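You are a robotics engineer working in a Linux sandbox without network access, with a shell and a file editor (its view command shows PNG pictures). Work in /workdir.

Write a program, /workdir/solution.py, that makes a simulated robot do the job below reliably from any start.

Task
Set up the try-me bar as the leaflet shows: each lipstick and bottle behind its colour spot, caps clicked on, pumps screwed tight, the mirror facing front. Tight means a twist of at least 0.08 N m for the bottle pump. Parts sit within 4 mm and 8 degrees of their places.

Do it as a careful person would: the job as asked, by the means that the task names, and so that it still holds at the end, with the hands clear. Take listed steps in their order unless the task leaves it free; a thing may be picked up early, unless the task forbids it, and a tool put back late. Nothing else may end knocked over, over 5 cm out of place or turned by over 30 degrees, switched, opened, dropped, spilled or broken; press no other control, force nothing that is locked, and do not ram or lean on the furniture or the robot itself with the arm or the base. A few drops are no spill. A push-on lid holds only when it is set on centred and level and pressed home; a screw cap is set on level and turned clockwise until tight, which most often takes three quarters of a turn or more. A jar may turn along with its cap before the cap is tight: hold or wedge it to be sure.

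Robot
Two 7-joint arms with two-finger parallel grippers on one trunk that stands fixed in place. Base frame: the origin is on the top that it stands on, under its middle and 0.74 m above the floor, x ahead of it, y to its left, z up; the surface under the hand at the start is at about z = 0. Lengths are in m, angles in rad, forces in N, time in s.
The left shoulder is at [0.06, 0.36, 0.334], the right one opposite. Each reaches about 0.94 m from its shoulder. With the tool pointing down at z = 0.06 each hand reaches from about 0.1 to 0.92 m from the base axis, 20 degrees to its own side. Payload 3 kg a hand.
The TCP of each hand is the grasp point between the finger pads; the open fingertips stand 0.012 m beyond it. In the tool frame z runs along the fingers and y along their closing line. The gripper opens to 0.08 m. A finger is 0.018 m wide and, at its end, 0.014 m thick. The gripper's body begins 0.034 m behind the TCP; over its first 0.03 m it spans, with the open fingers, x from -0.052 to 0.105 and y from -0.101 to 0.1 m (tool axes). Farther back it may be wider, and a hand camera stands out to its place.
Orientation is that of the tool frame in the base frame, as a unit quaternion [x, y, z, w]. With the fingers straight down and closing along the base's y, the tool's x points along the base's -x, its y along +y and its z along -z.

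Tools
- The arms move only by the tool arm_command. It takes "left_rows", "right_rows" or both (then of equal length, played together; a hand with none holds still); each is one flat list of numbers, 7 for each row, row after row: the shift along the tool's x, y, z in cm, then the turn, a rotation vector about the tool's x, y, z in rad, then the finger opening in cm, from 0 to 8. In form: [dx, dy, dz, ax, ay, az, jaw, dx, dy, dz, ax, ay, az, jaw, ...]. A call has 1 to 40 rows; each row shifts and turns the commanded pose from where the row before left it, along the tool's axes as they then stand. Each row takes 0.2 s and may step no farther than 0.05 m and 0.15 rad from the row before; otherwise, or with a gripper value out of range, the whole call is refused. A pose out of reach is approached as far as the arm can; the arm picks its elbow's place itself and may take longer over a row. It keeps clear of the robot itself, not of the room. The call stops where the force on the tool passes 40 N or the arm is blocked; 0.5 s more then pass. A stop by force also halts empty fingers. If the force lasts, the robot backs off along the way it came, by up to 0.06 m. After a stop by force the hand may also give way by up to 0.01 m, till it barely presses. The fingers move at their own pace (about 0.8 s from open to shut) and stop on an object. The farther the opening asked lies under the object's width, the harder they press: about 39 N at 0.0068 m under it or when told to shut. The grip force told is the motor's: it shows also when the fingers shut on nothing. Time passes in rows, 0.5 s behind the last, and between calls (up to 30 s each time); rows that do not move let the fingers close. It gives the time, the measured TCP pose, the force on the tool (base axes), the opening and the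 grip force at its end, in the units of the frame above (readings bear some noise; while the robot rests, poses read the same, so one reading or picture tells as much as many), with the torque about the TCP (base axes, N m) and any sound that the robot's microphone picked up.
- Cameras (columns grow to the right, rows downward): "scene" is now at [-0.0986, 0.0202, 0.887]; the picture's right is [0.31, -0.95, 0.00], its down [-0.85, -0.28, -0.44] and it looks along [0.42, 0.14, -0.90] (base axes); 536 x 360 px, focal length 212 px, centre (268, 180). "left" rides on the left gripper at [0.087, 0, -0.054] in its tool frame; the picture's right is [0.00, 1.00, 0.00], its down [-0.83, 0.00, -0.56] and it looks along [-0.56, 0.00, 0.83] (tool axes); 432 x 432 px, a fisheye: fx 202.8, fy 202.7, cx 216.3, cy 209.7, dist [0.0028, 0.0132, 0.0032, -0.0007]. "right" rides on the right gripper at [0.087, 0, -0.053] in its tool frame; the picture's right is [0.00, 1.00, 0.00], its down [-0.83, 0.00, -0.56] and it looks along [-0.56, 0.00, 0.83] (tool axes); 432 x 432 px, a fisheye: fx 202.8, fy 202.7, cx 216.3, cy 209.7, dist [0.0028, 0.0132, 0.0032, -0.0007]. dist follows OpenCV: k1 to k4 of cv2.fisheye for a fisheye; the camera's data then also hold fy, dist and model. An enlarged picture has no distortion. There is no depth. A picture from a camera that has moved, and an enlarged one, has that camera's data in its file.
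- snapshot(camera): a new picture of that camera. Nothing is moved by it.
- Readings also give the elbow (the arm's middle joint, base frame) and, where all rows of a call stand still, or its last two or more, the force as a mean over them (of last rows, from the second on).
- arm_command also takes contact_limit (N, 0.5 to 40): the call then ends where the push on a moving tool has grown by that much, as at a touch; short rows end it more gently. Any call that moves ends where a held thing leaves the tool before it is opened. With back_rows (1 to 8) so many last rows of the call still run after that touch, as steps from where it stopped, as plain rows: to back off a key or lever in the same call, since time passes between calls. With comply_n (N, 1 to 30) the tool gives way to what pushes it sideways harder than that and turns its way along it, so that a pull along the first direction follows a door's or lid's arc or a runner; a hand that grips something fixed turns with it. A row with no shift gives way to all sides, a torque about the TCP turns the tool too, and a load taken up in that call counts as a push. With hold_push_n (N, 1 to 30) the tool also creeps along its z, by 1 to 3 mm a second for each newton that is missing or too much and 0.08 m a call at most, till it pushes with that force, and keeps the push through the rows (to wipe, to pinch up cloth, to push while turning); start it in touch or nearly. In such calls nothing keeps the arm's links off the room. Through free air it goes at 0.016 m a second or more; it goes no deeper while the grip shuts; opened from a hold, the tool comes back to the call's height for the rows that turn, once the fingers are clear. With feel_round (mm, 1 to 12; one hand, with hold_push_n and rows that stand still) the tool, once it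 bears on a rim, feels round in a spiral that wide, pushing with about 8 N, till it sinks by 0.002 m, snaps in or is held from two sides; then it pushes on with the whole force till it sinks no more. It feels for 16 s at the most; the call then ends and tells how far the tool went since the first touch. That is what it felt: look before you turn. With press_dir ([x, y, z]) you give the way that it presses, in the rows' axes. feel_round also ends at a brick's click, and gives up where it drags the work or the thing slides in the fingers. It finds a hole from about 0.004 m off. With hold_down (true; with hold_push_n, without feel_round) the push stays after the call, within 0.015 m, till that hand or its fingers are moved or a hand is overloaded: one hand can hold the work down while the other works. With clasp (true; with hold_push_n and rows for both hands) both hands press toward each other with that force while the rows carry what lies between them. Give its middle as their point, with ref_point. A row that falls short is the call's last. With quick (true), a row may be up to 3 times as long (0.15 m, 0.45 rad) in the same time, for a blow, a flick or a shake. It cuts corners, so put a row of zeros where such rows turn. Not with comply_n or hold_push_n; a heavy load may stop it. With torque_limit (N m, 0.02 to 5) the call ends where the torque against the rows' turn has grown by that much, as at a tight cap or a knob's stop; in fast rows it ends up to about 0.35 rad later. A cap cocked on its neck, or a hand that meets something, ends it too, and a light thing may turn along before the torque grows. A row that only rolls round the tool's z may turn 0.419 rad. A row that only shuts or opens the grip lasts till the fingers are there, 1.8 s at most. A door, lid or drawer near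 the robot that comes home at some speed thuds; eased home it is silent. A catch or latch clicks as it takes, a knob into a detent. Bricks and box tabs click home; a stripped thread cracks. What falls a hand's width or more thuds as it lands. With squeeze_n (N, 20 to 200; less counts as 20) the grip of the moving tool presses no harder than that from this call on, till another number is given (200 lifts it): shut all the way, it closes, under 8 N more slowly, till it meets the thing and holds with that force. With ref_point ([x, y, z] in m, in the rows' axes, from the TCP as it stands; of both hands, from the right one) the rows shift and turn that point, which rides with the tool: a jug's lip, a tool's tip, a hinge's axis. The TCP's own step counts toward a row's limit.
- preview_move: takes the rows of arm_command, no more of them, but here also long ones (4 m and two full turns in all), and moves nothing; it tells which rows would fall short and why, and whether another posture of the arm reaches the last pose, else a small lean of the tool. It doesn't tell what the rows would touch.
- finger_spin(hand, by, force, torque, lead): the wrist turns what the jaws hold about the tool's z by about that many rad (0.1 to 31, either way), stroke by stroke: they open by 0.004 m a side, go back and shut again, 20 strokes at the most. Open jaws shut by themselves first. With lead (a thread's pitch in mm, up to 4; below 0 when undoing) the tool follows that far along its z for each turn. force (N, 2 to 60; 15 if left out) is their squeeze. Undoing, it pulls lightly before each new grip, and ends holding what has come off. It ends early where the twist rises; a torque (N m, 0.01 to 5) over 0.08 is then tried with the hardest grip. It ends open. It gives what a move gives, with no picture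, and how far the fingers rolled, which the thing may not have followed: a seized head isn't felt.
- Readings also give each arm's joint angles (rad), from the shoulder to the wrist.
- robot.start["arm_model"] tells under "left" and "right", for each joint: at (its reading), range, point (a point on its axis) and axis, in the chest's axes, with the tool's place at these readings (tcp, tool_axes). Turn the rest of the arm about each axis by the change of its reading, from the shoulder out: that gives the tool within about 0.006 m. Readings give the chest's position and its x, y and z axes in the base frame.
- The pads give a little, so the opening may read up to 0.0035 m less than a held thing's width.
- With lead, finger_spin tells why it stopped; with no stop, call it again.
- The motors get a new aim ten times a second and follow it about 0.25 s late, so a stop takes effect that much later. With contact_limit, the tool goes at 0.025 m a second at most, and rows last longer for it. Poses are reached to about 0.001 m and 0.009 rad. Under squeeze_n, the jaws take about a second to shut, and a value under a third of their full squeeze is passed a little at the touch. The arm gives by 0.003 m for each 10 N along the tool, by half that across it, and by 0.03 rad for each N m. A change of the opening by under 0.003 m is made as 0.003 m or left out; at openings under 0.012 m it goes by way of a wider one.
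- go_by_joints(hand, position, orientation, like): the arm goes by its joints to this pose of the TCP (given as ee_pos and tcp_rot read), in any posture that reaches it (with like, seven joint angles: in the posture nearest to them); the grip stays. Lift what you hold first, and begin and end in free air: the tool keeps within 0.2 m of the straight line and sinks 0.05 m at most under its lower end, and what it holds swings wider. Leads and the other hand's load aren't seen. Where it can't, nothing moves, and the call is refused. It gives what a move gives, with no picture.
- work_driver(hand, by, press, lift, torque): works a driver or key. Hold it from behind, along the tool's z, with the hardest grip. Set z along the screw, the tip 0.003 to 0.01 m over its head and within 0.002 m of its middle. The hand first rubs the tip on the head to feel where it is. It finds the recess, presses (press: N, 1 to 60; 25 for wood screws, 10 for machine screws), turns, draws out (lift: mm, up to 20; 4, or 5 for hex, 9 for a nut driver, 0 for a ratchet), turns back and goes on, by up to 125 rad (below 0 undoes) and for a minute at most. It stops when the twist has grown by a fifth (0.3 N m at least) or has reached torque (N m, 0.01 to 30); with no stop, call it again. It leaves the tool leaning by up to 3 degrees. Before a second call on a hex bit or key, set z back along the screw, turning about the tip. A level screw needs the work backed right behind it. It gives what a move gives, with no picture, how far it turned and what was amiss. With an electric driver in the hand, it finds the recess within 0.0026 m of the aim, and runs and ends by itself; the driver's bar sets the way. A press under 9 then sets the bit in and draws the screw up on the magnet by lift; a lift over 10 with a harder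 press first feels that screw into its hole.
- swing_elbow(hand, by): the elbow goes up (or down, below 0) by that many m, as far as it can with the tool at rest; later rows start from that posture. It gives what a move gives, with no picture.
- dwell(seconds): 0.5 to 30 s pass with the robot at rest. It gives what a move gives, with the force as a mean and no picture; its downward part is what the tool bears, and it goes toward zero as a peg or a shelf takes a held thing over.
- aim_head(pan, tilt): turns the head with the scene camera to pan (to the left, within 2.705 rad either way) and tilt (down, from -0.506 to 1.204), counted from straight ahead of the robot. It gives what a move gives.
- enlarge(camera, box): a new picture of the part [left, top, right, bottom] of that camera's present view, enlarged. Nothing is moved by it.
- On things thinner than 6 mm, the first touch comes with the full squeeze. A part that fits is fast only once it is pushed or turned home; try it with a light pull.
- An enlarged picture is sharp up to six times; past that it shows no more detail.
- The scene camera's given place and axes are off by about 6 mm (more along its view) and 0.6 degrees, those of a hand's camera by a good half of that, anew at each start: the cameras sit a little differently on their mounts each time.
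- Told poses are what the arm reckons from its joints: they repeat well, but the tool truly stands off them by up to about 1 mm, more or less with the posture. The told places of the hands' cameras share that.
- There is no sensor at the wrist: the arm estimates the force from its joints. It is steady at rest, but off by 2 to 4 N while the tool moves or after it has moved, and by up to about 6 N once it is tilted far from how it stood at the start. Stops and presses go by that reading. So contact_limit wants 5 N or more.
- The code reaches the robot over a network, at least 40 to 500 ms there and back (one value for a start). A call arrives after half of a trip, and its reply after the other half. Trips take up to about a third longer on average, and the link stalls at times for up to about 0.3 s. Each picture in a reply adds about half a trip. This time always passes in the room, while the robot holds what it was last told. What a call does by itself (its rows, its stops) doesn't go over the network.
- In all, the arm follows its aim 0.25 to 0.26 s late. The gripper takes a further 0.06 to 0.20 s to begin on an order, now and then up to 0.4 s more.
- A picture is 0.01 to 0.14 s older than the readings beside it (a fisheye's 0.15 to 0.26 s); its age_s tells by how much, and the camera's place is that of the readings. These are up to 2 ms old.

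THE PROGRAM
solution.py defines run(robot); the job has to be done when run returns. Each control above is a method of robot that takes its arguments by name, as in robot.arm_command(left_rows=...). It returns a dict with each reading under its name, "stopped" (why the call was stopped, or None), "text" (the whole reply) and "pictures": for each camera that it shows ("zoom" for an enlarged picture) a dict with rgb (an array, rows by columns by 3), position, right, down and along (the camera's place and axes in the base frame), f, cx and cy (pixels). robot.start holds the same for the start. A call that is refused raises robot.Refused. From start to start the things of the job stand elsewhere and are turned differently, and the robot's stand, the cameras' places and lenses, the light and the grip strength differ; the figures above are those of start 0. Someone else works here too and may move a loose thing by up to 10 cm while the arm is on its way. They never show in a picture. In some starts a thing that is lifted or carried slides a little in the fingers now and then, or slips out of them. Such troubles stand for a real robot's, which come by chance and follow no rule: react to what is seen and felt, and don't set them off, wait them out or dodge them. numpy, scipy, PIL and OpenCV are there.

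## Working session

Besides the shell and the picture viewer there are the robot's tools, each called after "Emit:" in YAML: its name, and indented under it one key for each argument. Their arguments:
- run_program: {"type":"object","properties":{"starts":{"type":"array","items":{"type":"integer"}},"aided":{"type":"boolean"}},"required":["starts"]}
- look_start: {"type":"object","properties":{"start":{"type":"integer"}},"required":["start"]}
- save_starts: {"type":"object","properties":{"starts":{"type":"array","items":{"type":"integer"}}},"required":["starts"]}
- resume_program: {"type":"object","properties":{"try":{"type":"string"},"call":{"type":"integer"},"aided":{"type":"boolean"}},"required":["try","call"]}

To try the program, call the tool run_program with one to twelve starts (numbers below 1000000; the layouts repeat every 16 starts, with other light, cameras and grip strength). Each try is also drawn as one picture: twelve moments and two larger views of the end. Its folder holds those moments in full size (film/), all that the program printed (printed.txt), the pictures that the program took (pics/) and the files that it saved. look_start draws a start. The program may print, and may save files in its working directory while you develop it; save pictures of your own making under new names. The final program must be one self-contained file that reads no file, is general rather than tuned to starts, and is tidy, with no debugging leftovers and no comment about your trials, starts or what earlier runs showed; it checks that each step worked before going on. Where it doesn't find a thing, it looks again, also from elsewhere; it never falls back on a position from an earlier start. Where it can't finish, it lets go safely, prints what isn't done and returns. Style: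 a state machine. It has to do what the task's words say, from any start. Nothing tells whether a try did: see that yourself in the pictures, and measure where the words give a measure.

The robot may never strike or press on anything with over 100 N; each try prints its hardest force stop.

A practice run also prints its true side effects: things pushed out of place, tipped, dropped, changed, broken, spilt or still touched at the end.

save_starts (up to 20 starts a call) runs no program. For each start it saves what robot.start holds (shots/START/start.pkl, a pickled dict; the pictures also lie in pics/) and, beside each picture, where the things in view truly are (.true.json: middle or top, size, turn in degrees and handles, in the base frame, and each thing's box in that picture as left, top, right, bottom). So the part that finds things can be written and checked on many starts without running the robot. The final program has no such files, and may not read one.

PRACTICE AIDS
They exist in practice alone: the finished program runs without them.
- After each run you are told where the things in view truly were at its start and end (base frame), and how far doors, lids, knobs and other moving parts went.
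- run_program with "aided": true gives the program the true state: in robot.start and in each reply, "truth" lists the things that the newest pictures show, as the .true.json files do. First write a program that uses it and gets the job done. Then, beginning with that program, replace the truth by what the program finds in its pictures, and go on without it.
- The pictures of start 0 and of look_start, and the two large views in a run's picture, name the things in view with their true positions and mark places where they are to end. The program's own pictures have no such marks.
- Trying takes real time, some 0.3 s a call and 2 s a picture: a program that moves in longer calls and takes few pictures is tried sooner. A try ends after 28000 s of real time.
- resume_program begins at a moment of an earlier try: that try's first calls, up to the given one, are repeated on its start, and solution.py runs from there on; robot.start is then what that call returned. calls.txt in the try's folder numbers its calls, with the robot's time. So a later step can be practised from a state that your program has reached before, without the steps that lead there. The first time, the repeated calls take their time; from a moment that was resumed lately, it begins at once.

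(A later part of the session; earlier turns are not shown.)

```bash
cd /workdir; cat src/p1_geom.py src/p2_view.py
```

```text
"""Sets up the try-me bar: bottles, pumps, swab pot and mirror, lipsticks, caps.

Lengths are in metres, angles in radians, poses are 4x4 matrices in the base frame.
"""
import copy
import enum
import functools
import itertools
from dataclasses import dataclass

import cv2
import numpy as np
from scipy import ndimage
from scipy.optimize import least_squares, linear_sum_assignment
from scipy.spatial.transform import Rotation

MM = 1e-3
DEG = np.pi / 180


# ---------------------------------------------------------------- poses

def pose(position=(0, 0, 0), turn=(0, 0, 0)):
    """The pose with this position and this rotation vector."""
    T = np.eye(4)
    T[:3, :3] = Rotation.from_rotvec(np.array(turn, float)).as_matrix()
    T[:3, 3] = position
    return T


def upright(x=0.0, y=0.0, z=0.0, yaw=0.0):
    return pose((x, y, z), (0, 0, yaw))


def raised(T, by):
    return upright(z=by) @ T


def inverse(T):
    return np.linalg.inv(T)


def apply(T, points):
    return np.asarray(points) @ T[:3, :3].T + T[:3, 3]


def turn_of(T):
    return Rotation.from_matrix(T[:3, :3]).as_rotvec()


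def yaw_of(T):
    return np.arctan2(T[1, 0], T[0, 0])


def lean_of(T):
    return np.arccos(np.clip(T[2, 2], -1, 1))


def norm(v):
    return np.sqrt(np.einsum("...i,...i", v, v))


def unit(v):
    return v / np.maximum(norm(v), 1e-12)[..., None]


def wrapped(angle, period=2 * np.pi):
    return (angle + period / 2) % period - period / 2


def gap(A, B):
    """The level distance between two poses."""
    return norm(A[:2, 3] - B[:2, 3])


# ---------------------------------------------------------------- shapes

def corners_of(low, high):
    return np.array(list(itertools.product(*zip(low, high))))


def line(a, b, step):
    """Points and tangents along a straight edge."""
    a, b = np.array(a, float), np.array(b, float)
    n = int(np.clip(norm(b - a) / step, 5, 24))
    share = (np.arange(n)[:, None] + 1) / (n + 1)
    return a + share * (b - a), np.tile(unit(b - a), (n, 1))


def circle(x, y, z, radius, step):
    """Points and tangents along a level circle."""
    a = np.linspace(0, 2 * np.pi, max(12, int(2 * np.pi * radius / step)), endpoint=False)
    return (np.c_[x + radius * np.cos(a), y + radius * np.sin(a), z + 0 * a],
            np.c_[-np.sin(a), np.cos(a), 0 * a])


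class Block:
    """A box with level faces; its sizes are given in mm."""

    def __init__(self, width, depth, low, high, x=0, y=0):
        self.middle = np.array([x, y, (low + high) / 2]) * MM
        self.half = np.array([width, depth, high - low]) * MM / 2

    def distance(self, points):
        q = np.abs(points - self.middle) - self.half
        return norm(np.maximum(q, 0)) + np.minimum(q.max(-1), 0)

    def edges(self, eye, step):
        signs = [np.array(s) for s in itertools.product((-1, 1), repeat=3)]
        return [line(self.middle + a * self.half, self.middle + b * self.half, step)
                for a, b in itertools.combinations(signs, 2)
                if (a != b).sum() == 1 and (self.half[2] > 0 or a[2] == b[2] == 1)]

    def skin(self, step):
        ticks = [np.linspace(-half, half, int(2 * half / step) + 2) for half in self.half]
        faces = [np.meshgrid(*(t[[0, -1]] if k == axis else t for k, t in enumerate(ticks))) for axis in range(3)]
        return self.middle + np.concatenate([np.stack(face, -1).reshape(-1, 3) for face in faces])


class Round(Block):
    """An upright cylinder; its sizes are given in mm."""

    def __init__(self, diameter, low, high, x=0, y=0):
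        super().__init__(diameter, diameter, low, high, x, y)

    def distance(self, points):
        p = points - self.middle
        q = np.stack([norm(p[..., :2]), np.abs(p[..., 2])], -1) - self.half[1:]
        return norm(np.maximum(q, 0)) + np.minimum(q.max(-1), 0)

    def edges(self, eye, step):
        (x, y, z), (radius, _, half) = self.middle, self.half
        edges = [circle(x, y, level, radius, step) for level in {z - half, z + half}]
        away = np.hypot(eye[0] - x, eye[1] - y)
        if half > 0 and away > 1.2 * radius:
            for side in (-1, 1):
                a = np.arctan2(eye[1] - y, eye[0] - x) + side * np.arccos(radius / away)
                u, v = x + radius * np.cos(a), y + radius * np.sin(a)
                edges.append(line((u, v, z - half), (u, v, z + half), step))
        return edges

    def skin(self, step):
        p = super().skin(step) - self.middle
        return self.middle + np.c_[unit(p[:, :2]) * np.abs(p[:, :2]).max(1)[:, None], p[:, 2]]


class Shape:
    """Solids with sharp edges, flat marks on them, and soft solids that only take up room.

    The origin is in the middle of the foot; period is the turn after which it looks the same (0: round).
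    One that wobbles stands in a slot, where it may lean a little about its x axis.
    """

    def __init__(self, solids, marks=(), soft=(), period=2 * np.pi, step=1.5 * MM, wobbles=False):
        self.drawn = [*solids, *marks]
        self.solids = [*solids, *soft]
        self.period, self.step, self.wobbles = period, step, wobbles
        self.low = np.min([s.middle - s.half for s in self.solids], 0)
        self.high = np.max([s.middle + s.half for s in self.solids], 0)
        self.middle = (self.low + self.high) / 2
        self.corners = corners_of(self.low, self.high)

    def distance(self, points):
        return np.min([s.distance(points) for s in self.solids], 0)

    def shows_yaw(self, T):
        return self.period > 0 or np.sin(lean_of(T)) > 0.5

    def around(self, T, margin):
        """The corners of a box that holds the shape in the pose T, with a margin."""
        return apply(T, corners_of(self.low - margin, self.high + margin))

    @functools.lru_cache
    def skin(self, step):
        """Points all over its surface, about step apart."""
        return np.concatenate([s.skin(step) for s in self.solids])

    def hides(self, eye, points):
        """Which of the points the shape hides from the eye (all in its own frame)."""
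        way = eye - points
        with np.errstate(divide="ignore", invalid="ignore"):
            a, b = (self.low - points) / way, (self.high - points) / way
        enter, leave = np.minimum(a, b).max(1).clip(0, 1), np.maximum(a, b).min(1).clip(0, 1)
        hidden = leave > enter
        if hidden.any():
            share = enter[hidden, None] + (leave - enter)[hidden, None] * np.linspace(0, 1, 24) ** 1.5
            rays = points[hidden, None] + share[..., None] * way[hidden, None]
            hidden[hidden] = (self.distance(rays) < -0.05 * MM).any(1)
        return hidden

    def edges(self, eye):
        """Points and tangents of the edges that show from the eye."""
        pieces = [piece for s in self.drawn for piece in s.edges(eye, self.step)]
        points, tangents = (np.concatenate(part) for part in zip(*pieces))
        shown = ~self.hides(eye, points)
        return points[shown], tangents[shown]


# ---------------------------------------------------------------- pictures

FAINT_EDGE = 0.012
FINE = (1.2, 0.8, 0.6)


def sample(image, pixels):
    """The image's values at these (column, row) places, interpolated."""
    flat = np.float32(pixels).reshape(-1, 2)
    grid = np.pad(flat, ((0, 512 - len(flat) % 512), (0, 0))).reshape(-1, 512, 2)
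    values = cv2.remap(image, grid, None, cv2.INTER_LINEAR, borderMode=cv2.BORDER_REPLICATE)
    return values.reshape(grid.size // 2, -1)[:len(flat)].reshape(pixels.shape[:-1] + image.shape[2:])


def blurred(image, sigma):
    return cv2.GaussianBlur(np.float32(image), (0, 0), sigma)


def disc(radius):
    return cv2.getStructuringElement(cv2.MORPH_ELLIPSE, (2 * int(radius) + 1,) * 2)


def stitched(pictures):
    """One picture from enlarged pictures that a camera took from one place."""
    f = min(picture["f"] for picture in pictures)
    spans = [(np.array([(0, 0), p["rgb"].shape[1::-1]]) - (p["cx"], p["cy"])) * f / p["f"] for p in pictures]
    low, high = np.min(spans, (0, 1)), np.max(spans, (0, 1))
    total = 0
    for picture, span in zip(pictures, spans):
        scale, rgb = f / picture["f"], picture["rgb"]
        weight = np.outer(*(np.bartlett(n + 2)[1:-1] for n in rgb.shape[:2]))[..., None] ** 2
        warp = np.c_[scale * np.eye(2), span[0] - low + (scale - 1) / 2]
        total += cv2.warpAffine(np.dstack([rgb * weight, weight]), warp, np.int32(high - low))
    nearest = ndimage.distance_transform_edt(total[..., 3] == 0, return_distances=False, return_indices=True)
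    total = total[tuple(nearest)]
    return dict(pictures[0], rgb=total[..., :3] / total[..., 3:], f=f, cx=-low[0], cy=-low[1])


class View:
    """An enlarged picture. mend corrects its camera's told pose; white is the table's colour in it.

    screens lists the shapes, with their poses, that may hide something from it.
    """

    def __init__(self, picture, mend, white):
        self.told = np.eye(4)
        axes = np.array([picture["right"], picture["down"], picture["along"]]).T
        self.told[:3, :3] = Rotation.from_matrix(axes).as_matrix()
        self.told[:3, 3] = picture["position"]
        self.camera, self.white = self.told @ mend, white
        self.f = picture["f"]
        self.centre = np.array([picture["cx"], picture["cy"]]) - 0.5
        self.rgb = blurred(picture["rgb"], 0.8)
        self.tone = np.log(self.rgb + 25)
        self.detail = blurred(norm(blurred(self.tone, 1.0) - blurred(self.tone, 2.5)), 2)
        self.size = np.array(self.rgb.shape[1::-1])
        self.screens, self.grains = [], {}

    @property
    def eye(self):
        return self.camera[:3, 3]

    def behind(self, screens):
        """The same view with more screens."""
        view = copy.copy(self)
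        view.screens = [*self.screens, *screens]
        return view

    def project(self, points):
        q = (points - self.eye) @ self.camera[:3, :3]
        return q[..., :2] / np.maximum(q[..., 2:], 1e-4) * self.f + self.centre

    def on_level(self, pixels, z):
        """Where the rays through these pixels meet the level z."""
        flat = (pixels - self.centre) / self.f
        rays = np.concatenate([flat, np.ones_like(flat[..., :1])], -1) @ self.camera[:3, :3].T
        return self.eye + rays * (z - self.eye[2]) / np.minimum(rays[..., 2:], -1e-4)

    def frames(self, points):
        pixels = self.project(points)
        return ((pixels > 3) & (pixels < self.size - 4)).all(-1)

    def shows(self, points):
        shown = self.frames(points)
        for shape, T in self.screens:
            back = inverse(T)
            shown[shown] = ~shape.hides(apply(back, self.eye), apply(back, points[shown]))
        return shown

    def pixel(self, point):
        """The size of a pixel at this point."""
        return max((point - self.eye) @ self.camera[:3, 2], 0.01) / self.f

    def colours(self, points):
        """The hue in degrees and the depth of the colour seen at these points."""
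        red, green, blue = np.moveaxis(np.log(sample(self.rgb, self.project(points)) / self.white + 0.1), -1, 0)
        a, b = red - green, (red + green - 2 * blue) / np.sqrt(3)
        return np.degrees(np.arctan2(b, a)), np.hypot(a, b)

    def grain(self, sigma):
        """For each pixel, twice the angle of the edge's normal, as a vector that is long at clear edges."""
        sigma = max(round(2 * sigma) / 2, 0.7)
        if sigma not in self.grains:
            soft = blurred(self.tone, sigma) * np.float32(np.hypot(sigma, 1.2) / 10)
            gx, gy = cv2.Sobel(soft, cv2.CV_32F, 1, 0), cv2.Sobel(soft, cv2.CV_32F, 0, 1)
            xx, xy, yy = (np.einsum("ijk,ijk->ij", *pair) for pair in ((gx, gx), (gx, gy), (gy, gy)))
            self.grains[sigma] = np.dstack([xx - yy, 2 * xy]) / (xx + yy + (3 * FAINT_EDGE) ** 2)[..., None] ** 0.85
        return self.grains[sigma]

    def strange(self):
        """Two masks: where the table should show past the screens, and where something else shows there."""
        pixels = np.dstack(np.meshgrid(*(np.arange(2, n - 2, 5) for n in self.size)))
        table = cv2.erode(cv2.resize(np.uint8(self.shows(self.on_level(pixels, 0))), self.size), disc(7))
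        busy = np.uint8(self.detail > 0.011 + np.percentile(self.detail, 30))
        regions, _ = ndimage.label(cv2.morphologyEx(busy, cv2.MORPH_CLOSE, disc(5)) == 0)
        enclosed = np.uint8((regions == 0) | (np.bincount(regions.ravel())[regions] < 4000))
        return np.float32(np.dstack([table, table * cv2.erode(enclosed, disc(2))]))

    def outline(self, shape, T):
        """The shape's visible edge points (own frame), their pixels and their normals there."""
        points, tangents = shape.edges(apply(inverse(T), self.eye))
        shown = self.shows(apply(T, points))
        points, tangents = points[shown], tangents[shown]
        pixels = self.project(apply(T, points))
        along = self.project(apply(T, points + 0.1 * MM * tangents)) - pixels
        long = norm(along) * self.pixel(T[:3, 3]) > 0.02 * MM
        return points[long], pixels[long], unit(along[long])[:, ::-1] * (1, -1)

    def edges_near(self, pixels, normals, reach):
        """For each pixel, the offset along its normal to the likeliest edge, and that edge's strength."""
        offsets = np.arange(-reach - 1.5, reach + 1.6, 0.5)
        across = pixels[:, None] + offsets[:, None] * normals[:, None]
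        aside = normals[:, None, ::-1] * (1, -1)
        profile = np.mean([sample(self.tone, across + k * aside) for k in (-2, -1, 0, 1, 2)], 0)
        slope, offsets = norm(profile[:, 2:] - profile[:, :-2]), offsets[2:-2]
        before, here, after = slope[:, :-2], slope[:, 1:-1], slope[:, 2:]
        peaks = here * ((here >= before) & (here >= after))
        best = (np.sqrt(peaks) * np.exp(-(offsets / reach) ** 2)).argmax(1)
        before, here, after, strength = (a[np.arange(len(best)), best] for a in (before, here, after, peaks))
        finer = 0.25 * (after - before) / np.maximum(2 * here - before - after, 1e-6)
        return offsets[best] + finer.clip(-0.25, 0.25), strength


def fit_edges(views, shape, T, free=None, reaches=(2, *FINE), axes=None):
    """Moves the shape till its edges lie on the pictures' edges, and returns its pose.

    free marks the shifts and turns that may change, in the frame axes; if these are left out, the
    shape moves as on a table. reaches are the search widths in mm.
    """
    if free is None:
        free = (1, 1, 0, shape.wobbles, 0, shape.shows_yaw(T))
    nudges = np.diag([0.1 * MM] * 3 + [0.003] * 3)[np.flatnonzero(free)]

    def moved(by):
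        frame = upright(*apply(T, shape.middle), yaw_of(T)) if axes is None else axes
        return frame @ pose(by[:3], by[3:]) @ inverse(frame) @ T

    for reach in reaches:
        rows, nudged = [], [moved(nudge) for nudge in nudges]
        for view in views:
            points, pixels, normals = view.outline(shape, T)
            if len(points) >= 10:
                width = max(reach * MM / view.pixel(apply(T, points.mean(0))), 2.0)
                offsets, strength = view.edges_near(pixels, normals, width)
                slopes = [((view.project(apply(N, points)) - pixels) * normals).sum(1) for N in nudged]
                rows.append(np.column_stack([strength, offsets / width, *(s / width for s in slopes)]))
        if not rows:
            break
        rows = np.concatenate(rows)
        strength, offsets, slopes = rows[:, 0], rows[:, 1], rows[:, 2:]
        trust = strength ** 2 / (strength ** 2 + (2 * FAINT_EDGE) ** 2)
        step = np.zeros(len(nudges))
        for spread in (0.7, 0.5, 0.3, 0.3):
            weights = trust / (1 + ((offsets - slopes @ step) / spread) ** 2) ** 2
            step = np.linalg.solve(slopes.T * weights @ slopes + 1e-3 * np.eye(len(nudges)),
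                                   slopes.T * weights @ offsets)
        T = moved(step @ nudges)
    return T


def outline_share(views, shape, T):
    """The share of the shape's outline that lies on edges which run the same way."""
    met = [np.zeros(10)]
    for view in views:
        points, pixels, normals = view.outline(shape, T)
        if len(points) >= 10:
            near = max(0.5 * MM / view.pixel(apply(T, points.mean(0))), 1.0)
            offsets, strength = view.edges_near(pixels, normals, 2 * near)
            nx, ny = normals.T
            grain = unit(sample(view.grain(0), pixels + offsets[:, None] * normals))
            alike = (grain * np.c_[nx * nx - ny * ny, 2 * nx * ny]).sum(1) > 0.7
            met.append(alike & (strength > FAINT_EDGE) & (np.abs(offsets) < near))
    return np.concatenate(met).mean()


def search_edges(views, shape, guesses, shifts, blur):
    """Of all guessed poses, each moved by all shifts, the one whose outline meets the most edges."""
    scores = np.zeros((len(guesses), len(shifts)))
    for view in views:
        grain = view.grain(blur / view.pixel(guesses[0][:3, 3]))
        for k, T in enumerate(guesses):
            points, _, normals = view.outline(shape, T)
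            if len(points) >= 10:
                nx, ny = normals.T
                met = sample(grain, view.project(apply(T, points) + shifts[:, None]))
                scores[k] += (met[..., 0] * (nx * nx - ny * ny) + met[..., 1] * (2 * nx * ny)).clip(0).mean(1)
    guess, shift = np.unravel_index(scores.argmax(), scores.shape)
    return pose(shifts[shift]) @ guesses[guess]


def spread_over(reach, step, u=(1, 0, 0), v=(0, 1, 0)):
    """A grid of shifts along the directions u and v."""
    ticks = np.arange(-round(reach / step), round(reach / step) + 1) * step
    return (ticks[:, None, None] * np.asarray(u) + ticks[None, :, None] * np.asarray(v)).reshape(-1, 3)


def fit_resting(views, shape, T, reach, turns=(0,)):
    """The pose of a thing that rests within reach of the pose T, turned by about one of the turns."""
    step, middle = np.clip(reach / 8, 0.8 * MM, 4 * MM), pose(apply(T, shape.middle))
    guesses = [middle @ upright(yaw=turn) @ inverse(middle) @ T for turn in (turns if shape.shows_yaw(T) else [0])]
    if shape.wobbles:
        guesses = [guess @ pose(turn=(lean * DEG, 0, 0)) for guess in guesses for lean in np.arange(-6, 7, 1.5)]
    T = search_edges(views, shape, guesses, spread_over(reach, step), step / 2)
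    return fit_edges(views, shape, T, reaches=(max(2, step / MM), 1.6, 1.0, 0.6))


def fit_held(view, shape, T):
    """The pose of a thing that hung in the pose T before the camera, and may have slid down since."""
    axes = upright(yaw=yaw_of(view.camera))
    T = fit_edges([view], shape, T, (1, 0, 0, 0, 0, 0), (1.5, 1), axes)
    kept = fit_edges([view], shape, T, (1, 1, 0, shape.wobbles, 0, shape.wobbles), FINE)
    slid = search_edges([view], shape, [T], np.outer(np.arange(-32, 3), (0, 0, 0.5 * MM)), 0.3 * MM)
    slid, free = (fit_edges([view], shape, slid, (1, away, 1, 0, 0, 0), FINE, axes) for away in (0, 1))
    lower = T[2, 3] - max(slid[2, 3], free[2, 3]) > 1.5 * MM
    return slid if lower and outline_share([view], shape, slid) > outline_share([view], shape, kept) else kept
```

```bash
cd /workdir; cat src/p3_arm.py src/p4_things.py
```

```text
# ---------------------------------------------------------------- the robot

DOWN = pose(turn=(0, np.pi, 0))
CAMERA_MOUNT = pose((0.087, 0, -0.0535), (0, -0.595, 0)) @ upright(yaw=np.pi / 2)
WIDE_OPEN = 0.08
ROW_LIMIT = 40
WRIST_BEHIND, WRIST_NEAREST, WRIST_FARTHEST, WRIST_TWIST = 0.207, 0.306, 0.76, 2.65
PLAIN_POSE, PLAIN_JOINTS = upright(0.48, 0, 0.45) @ DOWN, (-0.25, 0.0, 2.05, 0.0, 1.35, 0.0)
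STAND = Shape([Round(106, 0, 50), Block(150, 56, 40, 125)]), np.eye(4)


class Setback(Exception):
    """A step did not go as planned; the job takes stock and tries again."""


@functools.lru_cache
def hand_shape(opening):
    """The gripper, open by so many mm, with its camera and the wrist, in the tool's frame."""
    fingers = [Block(width, outer - inner, low, high, y=side * (opening + outer + inner) / 2)
               for side in (-1, 1)
               for width, inner, outer, low, high in ((18, 0, 15, -7, 12), (20, 6, 21, -15, -7), (21, 9, 27, -34, -15))]
    return Shape([*fingers, Block(46, 206, -55, -34)],
                 soft=[Block(64, 206, -110, -55), Block(28, 34, -91, -50, x=-42), Block(40, 32, -90, -60, x=93),
                       Block(18, 32, -60, -52, x=91), Block(50, 14, -105, -72, x=55), Block(50, 180, -165, -110),
                       Round(112, -290, -110)])


def limb(a, b, thickness):
    """The shape and the pose of a link that runs from the point a to the point b."""
    way, cap = unit(b - a), 0.4 * thickness
    return (Shape([Round(thickness, -cap, norm(b - a) / MM + cap)]),
            pose(a, unit(np.cross((0, 0, 1), way)) * np.arccos(way[2])))


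def steps_between(A, B, stride, swing=0.0):
    """The poses along the straight way from A to B, which turns by swing about the vertical."""
    turn = turn_of(inverse(A) @ upright(yaw=-swing) @ B)
    n = int(max(norm(B[:3, 3] - A[:3, 3]) / stride, (norm(turn) + abs(swing)) / (4 * stride))) + 1
    return [pose(A[:3, 3] + (B - A)[:3, 3] * share, (0, 0, swing * share)) @ pose(-A[:3, 3]) @ A @ pose(turn=turn * share)
            for share in np.arange(1, n + 1) / n]


class Camera:
    """One of the robot's cameras. mend corrects its told pose; white is the table's colour in it."""

    def __init__(self, robot, name):
        self.robot, self.name = robot, name
        self.whole = robot.snapshot(camera=name)["pictures"][name]
        self.mend, self.white = np.eye(4), np.full(3, 180.0)

    def enlarge(self, *groups):
        """One view from an enlarged picture of each group of pixels."""
        size, pictures = np.array(self.whole["rgb"].shape[1::-1]), []
        for pixels in groups:
            low = np.clip(pixels.min(0), 0, size - 24)
            box = [float(v) for v in (*low, *np.clip(pixels.max(0), low + 24, size))]
            pictures.append(self.robot.enlarge(camera=self.name, box=box)["pictures"]["zoom"])
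        return View(stitched(pictures) if len(pictures) > 1 else pictures[0], self.mend, self.white)


class Rig:
    """The robot with its newest readings, what it has heard, its two arms and its scene camera."""

    def __init__(self, robot):
        self.robot, self.heard = robot, ""
        self.readings = robot.aim_head(pan=0.1, tilt=1.08)
        self.camera = Camera(robot, "scene")
        self.arms = [Arm(self, "left"), Arm(self, "right")]

    def act(self, control, **arguments):
        self.readings = getattr(self.robot, control)(**arguments)
        self.heard += self.readings["text"].partition("heard:")[2].partition("\n")[0]
        return self.readings

    def look(self, *groups):
        """A view of these groups of points from the scene camera, which knows what the robot hides."""
        whole = View(self.camera.whole, self.camera.mend, self.camera.white)
        view = self.camera.enlarge(*(whole.project(points) for points in groups))
        return view.behind([STAND, *(part for arm in self.arms for part in arm.body())])


class Arm:
    """One arm with its gripper and camera; aim is the pose and jaw the opening that it was last told.

    doubts lists the poses that it had trouble with, each with the cost of trying it again.
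    """

    def __init__(self, rig, side):
        self.rig, self.side = rig, side
        self.sign = 1 if side == "left" else -1
        self.shoulder = np.array([0.06, 0.36 * self.sign, 0.334])
        self.column = limb(self.shoulder * (1, 1, 0), self.shoulder, 190)
        self.camera = Camera(rig.robot, side)
        self.aim, self.jaw, self.doubts = self.tool, WIDE_OPEN, []

    def reading(self, name):
        return np.array(self.rig.readings[f"{self.side}_{name}"])

    @property
    def tool(self):
        return pose(self.reading("ee_pos"), Rotation.from_quat(self.reading("tcp_rot")).as_rotvec())

    @property
    def opening(self):
        return float(self.reading("opening"))

    @property
    def holding(self):
        return self.jaw == 0 and self.opening > 2 * MM

    def body(self):
        elbow, wrist = self.reading("elbow"), apply(self.tool, (0, 0, -WRIST_BEHIND))
        return [self.column, limb(self.shoulder, elbow, 220), limb(elbow, wrist, 220),
                (hand_shape(round(self.opening / MM)), self.tool)]

    def posture(self, T):
        """The wrist's distance and bearing from the shoulder, and its twist from the middle of its range."""
        x, y, _ = apply(T, (0, 0, -WRIST_BEHIND)) - self.shoulder
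        bearing = np.arctan2(y, x)
        return np.hypot(x, y), bearing, wrapped(np.arctan2(-T[0, 1], T[1, 1]) - bearing + self.sign * np.pi / 4)

    def within_reach(self, T):
        """The pose T, moved out from the shoulder if it is too near to it."""
        distance, bearing, _ = self.posture(T)
        return upright(*max(WRIST_NEAREST - distance, 0) * np.array([np.cos(bearing), np.sin(bearing)])) @ T

    def route(self, start, goal, level, stride):
        """The poses on the way up to the level, across round the shoulder, and down to the goal."""
        A, B = (raised(T, max(level - T[2, 3], 0)) for T in (start, goal))
        across = steps_between(A, B, stride, sum(self.posture(B)[1:]) - sum(self.posture(A)[1:]))
        path = [start, A, A, *map(self.within_reach, across[:-1]), B, B, goal, goal]
        return [T for pair in zip(path, path[1:]) for T in steps_between(*pair, 1.05 * stride)]

    def rows(self, poses):
        rows = []
        for A, B in zip([self.aim, *poses], poses):
            step = inverse(A) @ B
            rows += [*step[:3, 3] * 100, *turn_of(step), self.jaw * 100]
        return {f"{self.side}_rows": [float(v) for v in rows]}

    def reaches(self, poses):
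        """Whether the arm could follow these poses."""
        return "every row is in reach" in self.rig.robot.preview_move(**self.rows(poses[:ROW_LIMIT]))["text"]

    def play(self, poses, **options):
        """Plays one row for each pose. Returns the reply; the aim follows where the arm stopped short."""
        held = self.holding
        reply = self.rig.act("arm_command", **self.rows(poses), **options)
        miss = inverse(poses[-1]) @ self.tool
        short = norm(miss[:3, 3]) > 2.5 * MM or norm(turn_of(miss)) > 0.025
        self.aim = self.tool if short or reply["stopped"] else poses[-1]
        if held and (not self.holding or "left the tool" in str(reply["stopped"])):
            raise Setback(f"the {self.side} hand has lost what it held")
        return reply

    def follow(self, poses):
        """Moves through free air."""
        for first in range(0, len(poses), ROW_LIMIT):
            stretch = poses[first:first + ROW_LIMIT]
            stopped = self.play(stretch)["stopped"]
            miss = inverse(stretch[-1]) @ self.tool
            if stopped or norm(miss[:3, 3]) > 12 * MM or norm(turn_of(miss)) > 0.05:
                raise Setback(f"the {self.side} arm did not get there ({stopped or 'out of reach'})")

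    def move(self, goal):
        self.follow([*steps_between(self.aim, goal, 0.025), goal])

    def swing(self, bearing):
        """Lifts the hand high and swings it round the shoulder to this bearing, in the arm's plain posture."""
        now = self.posture(self.aim)[1]
        bearings = np.linspace(now, bearing, int(abs(bearing - now) / 1.4) + 2)
        poses = [upright(*self.shoulder[:2], 0, b) @ PLAIN_POSE for b in bearings]
        if norm((self.aim - poses[0])[:3, 3]) > 20 * MM:
            try:
                self.follow(self.route(self.aim, poses[0], 0.33, 0.035))
            except Setback:
                if self.tool[2, 3] < 0.3:
                    raise
        for b, T in zip(bearings[1:], poses[1:]):
            joints = [float(-self.sign * b), *PLAIN_JOINTS]
            if np.abs(self.reading("joint angles") - joints).max() > 0.2:
                self.rig.act("go_by_joints", hand=self.side, position=T[:3, 3].tolist(), like=joints,
                             orientation=Rotation.from_matrix(T[:3, :3]).as_quat().tolist())
                self.aim = self.tool

    def park(self):
        self.swing(1.6 * self.sign)

    def settle(self, goal, point=(0, 0, 0)):
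        """Moves to the goal, then nudges the tool till this point of it is where the goal puts it."""
        self.move(goal)
        for _ in range(4):
            miss = inverse(self.tool) @ goal
            if norm((apply(miss, point) - point) * (1, 1, 0.5)) < 0.4 * MM and norm(turn_of(miss)) < 0.01:
                break
            self.play([self.aim @ pose(0.8 * miss[:3, 3], 0.8 * turn_of(miss))])
        self.aim = goal

    def feel_down(self, depth, force):
        """Goes straight down by depth or till the push has grown by force. Returns the reply."""
        return self.play(steps_between(self.aim, raised(self.aim, -depth), max(2 * MM, depth / 35)),
                         contact_limit=force)

    def sink_to(self, level, beyond=0.0):
        """Goes gently down to the level, and beyond, unless it bears on something. Returns how far it is short."""
        for force in (6, 9):
            if self.tool[2, 3] > level + 2 * MM:
                self.feel_down(self.aim[2, 3] - level + beyond, force)
        return self.tool[2, 3] - level

    def grip(self, opening, squeeze=200):
        self.jaw = min(opening, WIDE_OPEN)
        self.rig.act("arm_command", **self.rows([self.aim] * 2), squeeze_n=squeeze)

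    def look(self, points):
        """A view of these points from the hand's camera, which knows what the robot hides."""
        lens, q = self.camera.whole, apply(inverse(self.tool @ CAMERA_MOUNT @ self.camera.mend), points)
        angle = np.minimum(np.arctan2(norm(q[:, :2]), q[:, 2]), 0.9)
        bent = angle * np.polyval([*lens["dist"][::-1], 1], angle ** 2)
        view = self.camera.enlarge(unit(q[:, :2]) * bent[:, None] * lens["f"] + (lens["cx"], lens["cy"]))
        return view.behind([STAND, self.column, (Shape(hand_shape(round(self.opening / MM)).drawn), self.tool)])


# ---------------------------------------------------------------- the things of the job

@dataclass(eq=False)
class Paint:
    """A colour: its hue and the hue's spread in degrees, and the range of its depth."""
    hue: float
    spread: float
    palest: float
    deepest: float

    def matches(self, view, points):
        hue, depth = view.colours(points)
        beyond = depth - depth.clip(self.palest, self.deepest)
        return np.exp(-(wrapped(hue - self.hue, 360) / self.spread) ** 4 - (beyond / 0.04) ** 2)


class Speckle:
    """The look of a bundle of swabs: colourless and full of fine detail."""

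    @staticmethod
    def matches(view, points):
        around = view.project(points)[..., None, :] + spread_over(4, 4)[:, :2]
        return (sample(view.detail, around).min(-1) / 0.04 - 0.7).clip(0, 1) * (view.colours(points)[1] < 0.1)


class Shade:
    """The look of clear plastic: colourless, and a little darker than the table all round it."""

    @staticmethod
    def matches(view, points):
        ring = circle(0, 0, 0, 26 * MM, 12 * MM)[0]
        inside, around = (sample(view.tone, view.project(points[..., None, :] + r)).mean(-1) for r in (ring / 5, ring))
        darker = np.percentile(around, 40, -1) - inside.mean(-1)
        return (darker / 0.05).clip(0, 1) * (darker < 0.45) * (view.colours(points)[1] < 0.16)


@dataclass(eq=False)
class Kind:
    """A sort of thing. painted gives the heights (mm) between which its paint shows; stance is its pose
    over its place on the table. The fingers hold it by its width, with squeeze (N) at most, at one of the
    heights grips (mm) or, if it has fallen over, at the height waist."""
    name: str
    shape: Shape
    paint: Paint = None
    painted: tuple = ()
    stance: np.ndarray = None
    width: float = 0.0
    grips: tuple = ()
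    waist: float = 0.0
    squeeze: float = 200


BAR_TOP = 32
LIPSTICK_COLUMNS, BOTTLE_COLUMNS = (-99, -33, 33, 99), (-112, -46)
SPOTS = ([Round(21.5, BAR_TOP, BAR_TOP, x, -56) for x in LIPSTICK_COLUMNS]
         + [Round(18.6, BAR_TOP, BAR_TOP, x, 8) for x in BOTTLE_COLUMNS])
SPOT_PLACES = np.array([spot.middle for spot in SPOTS])
LIPSTICK_SHAPE = Shape([Block(19.1, 19.1, 0, 35.8), Round(15, 35.8, 50.6)], soft=[Round(12.5, 50.6, 71)], period=np.pi / 2)
BOTTLE_SHAPE = Shape([Block(36, 36, 0, 61.6), Round(18, 61.6, 72.7)], [Round(11.7, 72.7, 72.7)], period=np.pi / 2, step=2 * MM)

BAR = Kind("bar", Shape([], [*SPOTS, Block(290, 144, BAR_TOP, BAR_TOP)], [Block(290, 144, 0, BAR_TOP)], step=3 * MM))
LEAFLET = Kind("leaflet", Shape([], [Block(420, 297, 0, 0, y=148.5)], [Block(420, 297, -40, 0, y=148.5)], step=8 * MM),
               stance=pose((0, 0, 4 * MM), (60 * DEG, 0, 0)))
HOLDER = Kind("pump holder", Shape([Block(110, 50, 0, 56)], period=np.pi, step=4 * MM), stance=upright())
REST = Kind("mirror rest", Shape([Block(96, 50, 0, 22)], period=np.pi, step=4 * MM), stance=upright())
BOTTLES = [Kind(f"{name} bottle", BOTTLE_SHAPE, paint, (48, 62), upright(), 36 * MM, (54, 60, 64), 46)
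           for name, paint in (("buff", Paint(62, 8, 0.3, 0.48)), ("pecan", Paint(62, 7, 0.56, 0.8)))]
LIPSTICKS = [Kind(f"{name} lipstick", LIPSTICK_SHAPE, paint, (8, 66), upright(), 19.5 * MM, (41,), 31)
             for name, paint in (("ruby", Paint(26, 12, 0.55, 1.7)), ("coral", Paint(51, 9, 0.62, 1.4)),
                                 ("petal", Paint(5, 15, 0.3, 0.52)), ("plum", Paint(-32, 22, 0.17, 0.8)))]
PUMP = Kind("pump", Shape([Round(24.7, 0, 19.5), Round(15.4, 26.3, 39), Round(4, -48, 0)], [], [Round(9, 19.5, 26.3)], 0),
            Paint(77, 9, 0.5, 1.4), (3, 17), upright(z=56 * MM), 25 * MM, (14.5, 17.5, 21), 12)
MIRROR = Kind("mirror", Shape([Block(70, 6, 0, 124)], period=np.pi, step=4 * MM, wobbles=True),
              Paint(7, 16, 0.13, 0.33), (122, 125), pose((0, 0, 4 * MM), (-3 * DEG, 0, 0)), 6 * MM, (110, 116), 98)
POT = Kind("swab pot", Shape([Round(36.2, 1, 57.6)], [Round(33, 57.6, 57.6)], [Round(30, 57.6, 78)], 0),
           Speckle, (64, 76), upright(), 36 * MM, (51, 58), 48, 25)
CAP = Kind("cap", Shape([Round(21, 0, 40.8)], [Round(21, 5.5, 5.5)], period=0),
           Shade, (8, 36), upright(), 20.5 * MM, (32, 40), 32, 25)
WALL = Shape([], [Block(0, 200, 0, 0, y=y) for y in range(-400, 500, 200)], [Block(20, 1500, 500, 500, x=10)], step=8 * MM)
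MIRROR_IN_REST = Shape([Block(69, 6, 18, 125), Block(96, 50, -4, 18)], step=4 * MM)
PUMP_SEATS = (-32 * MM, 32 * MM)
```

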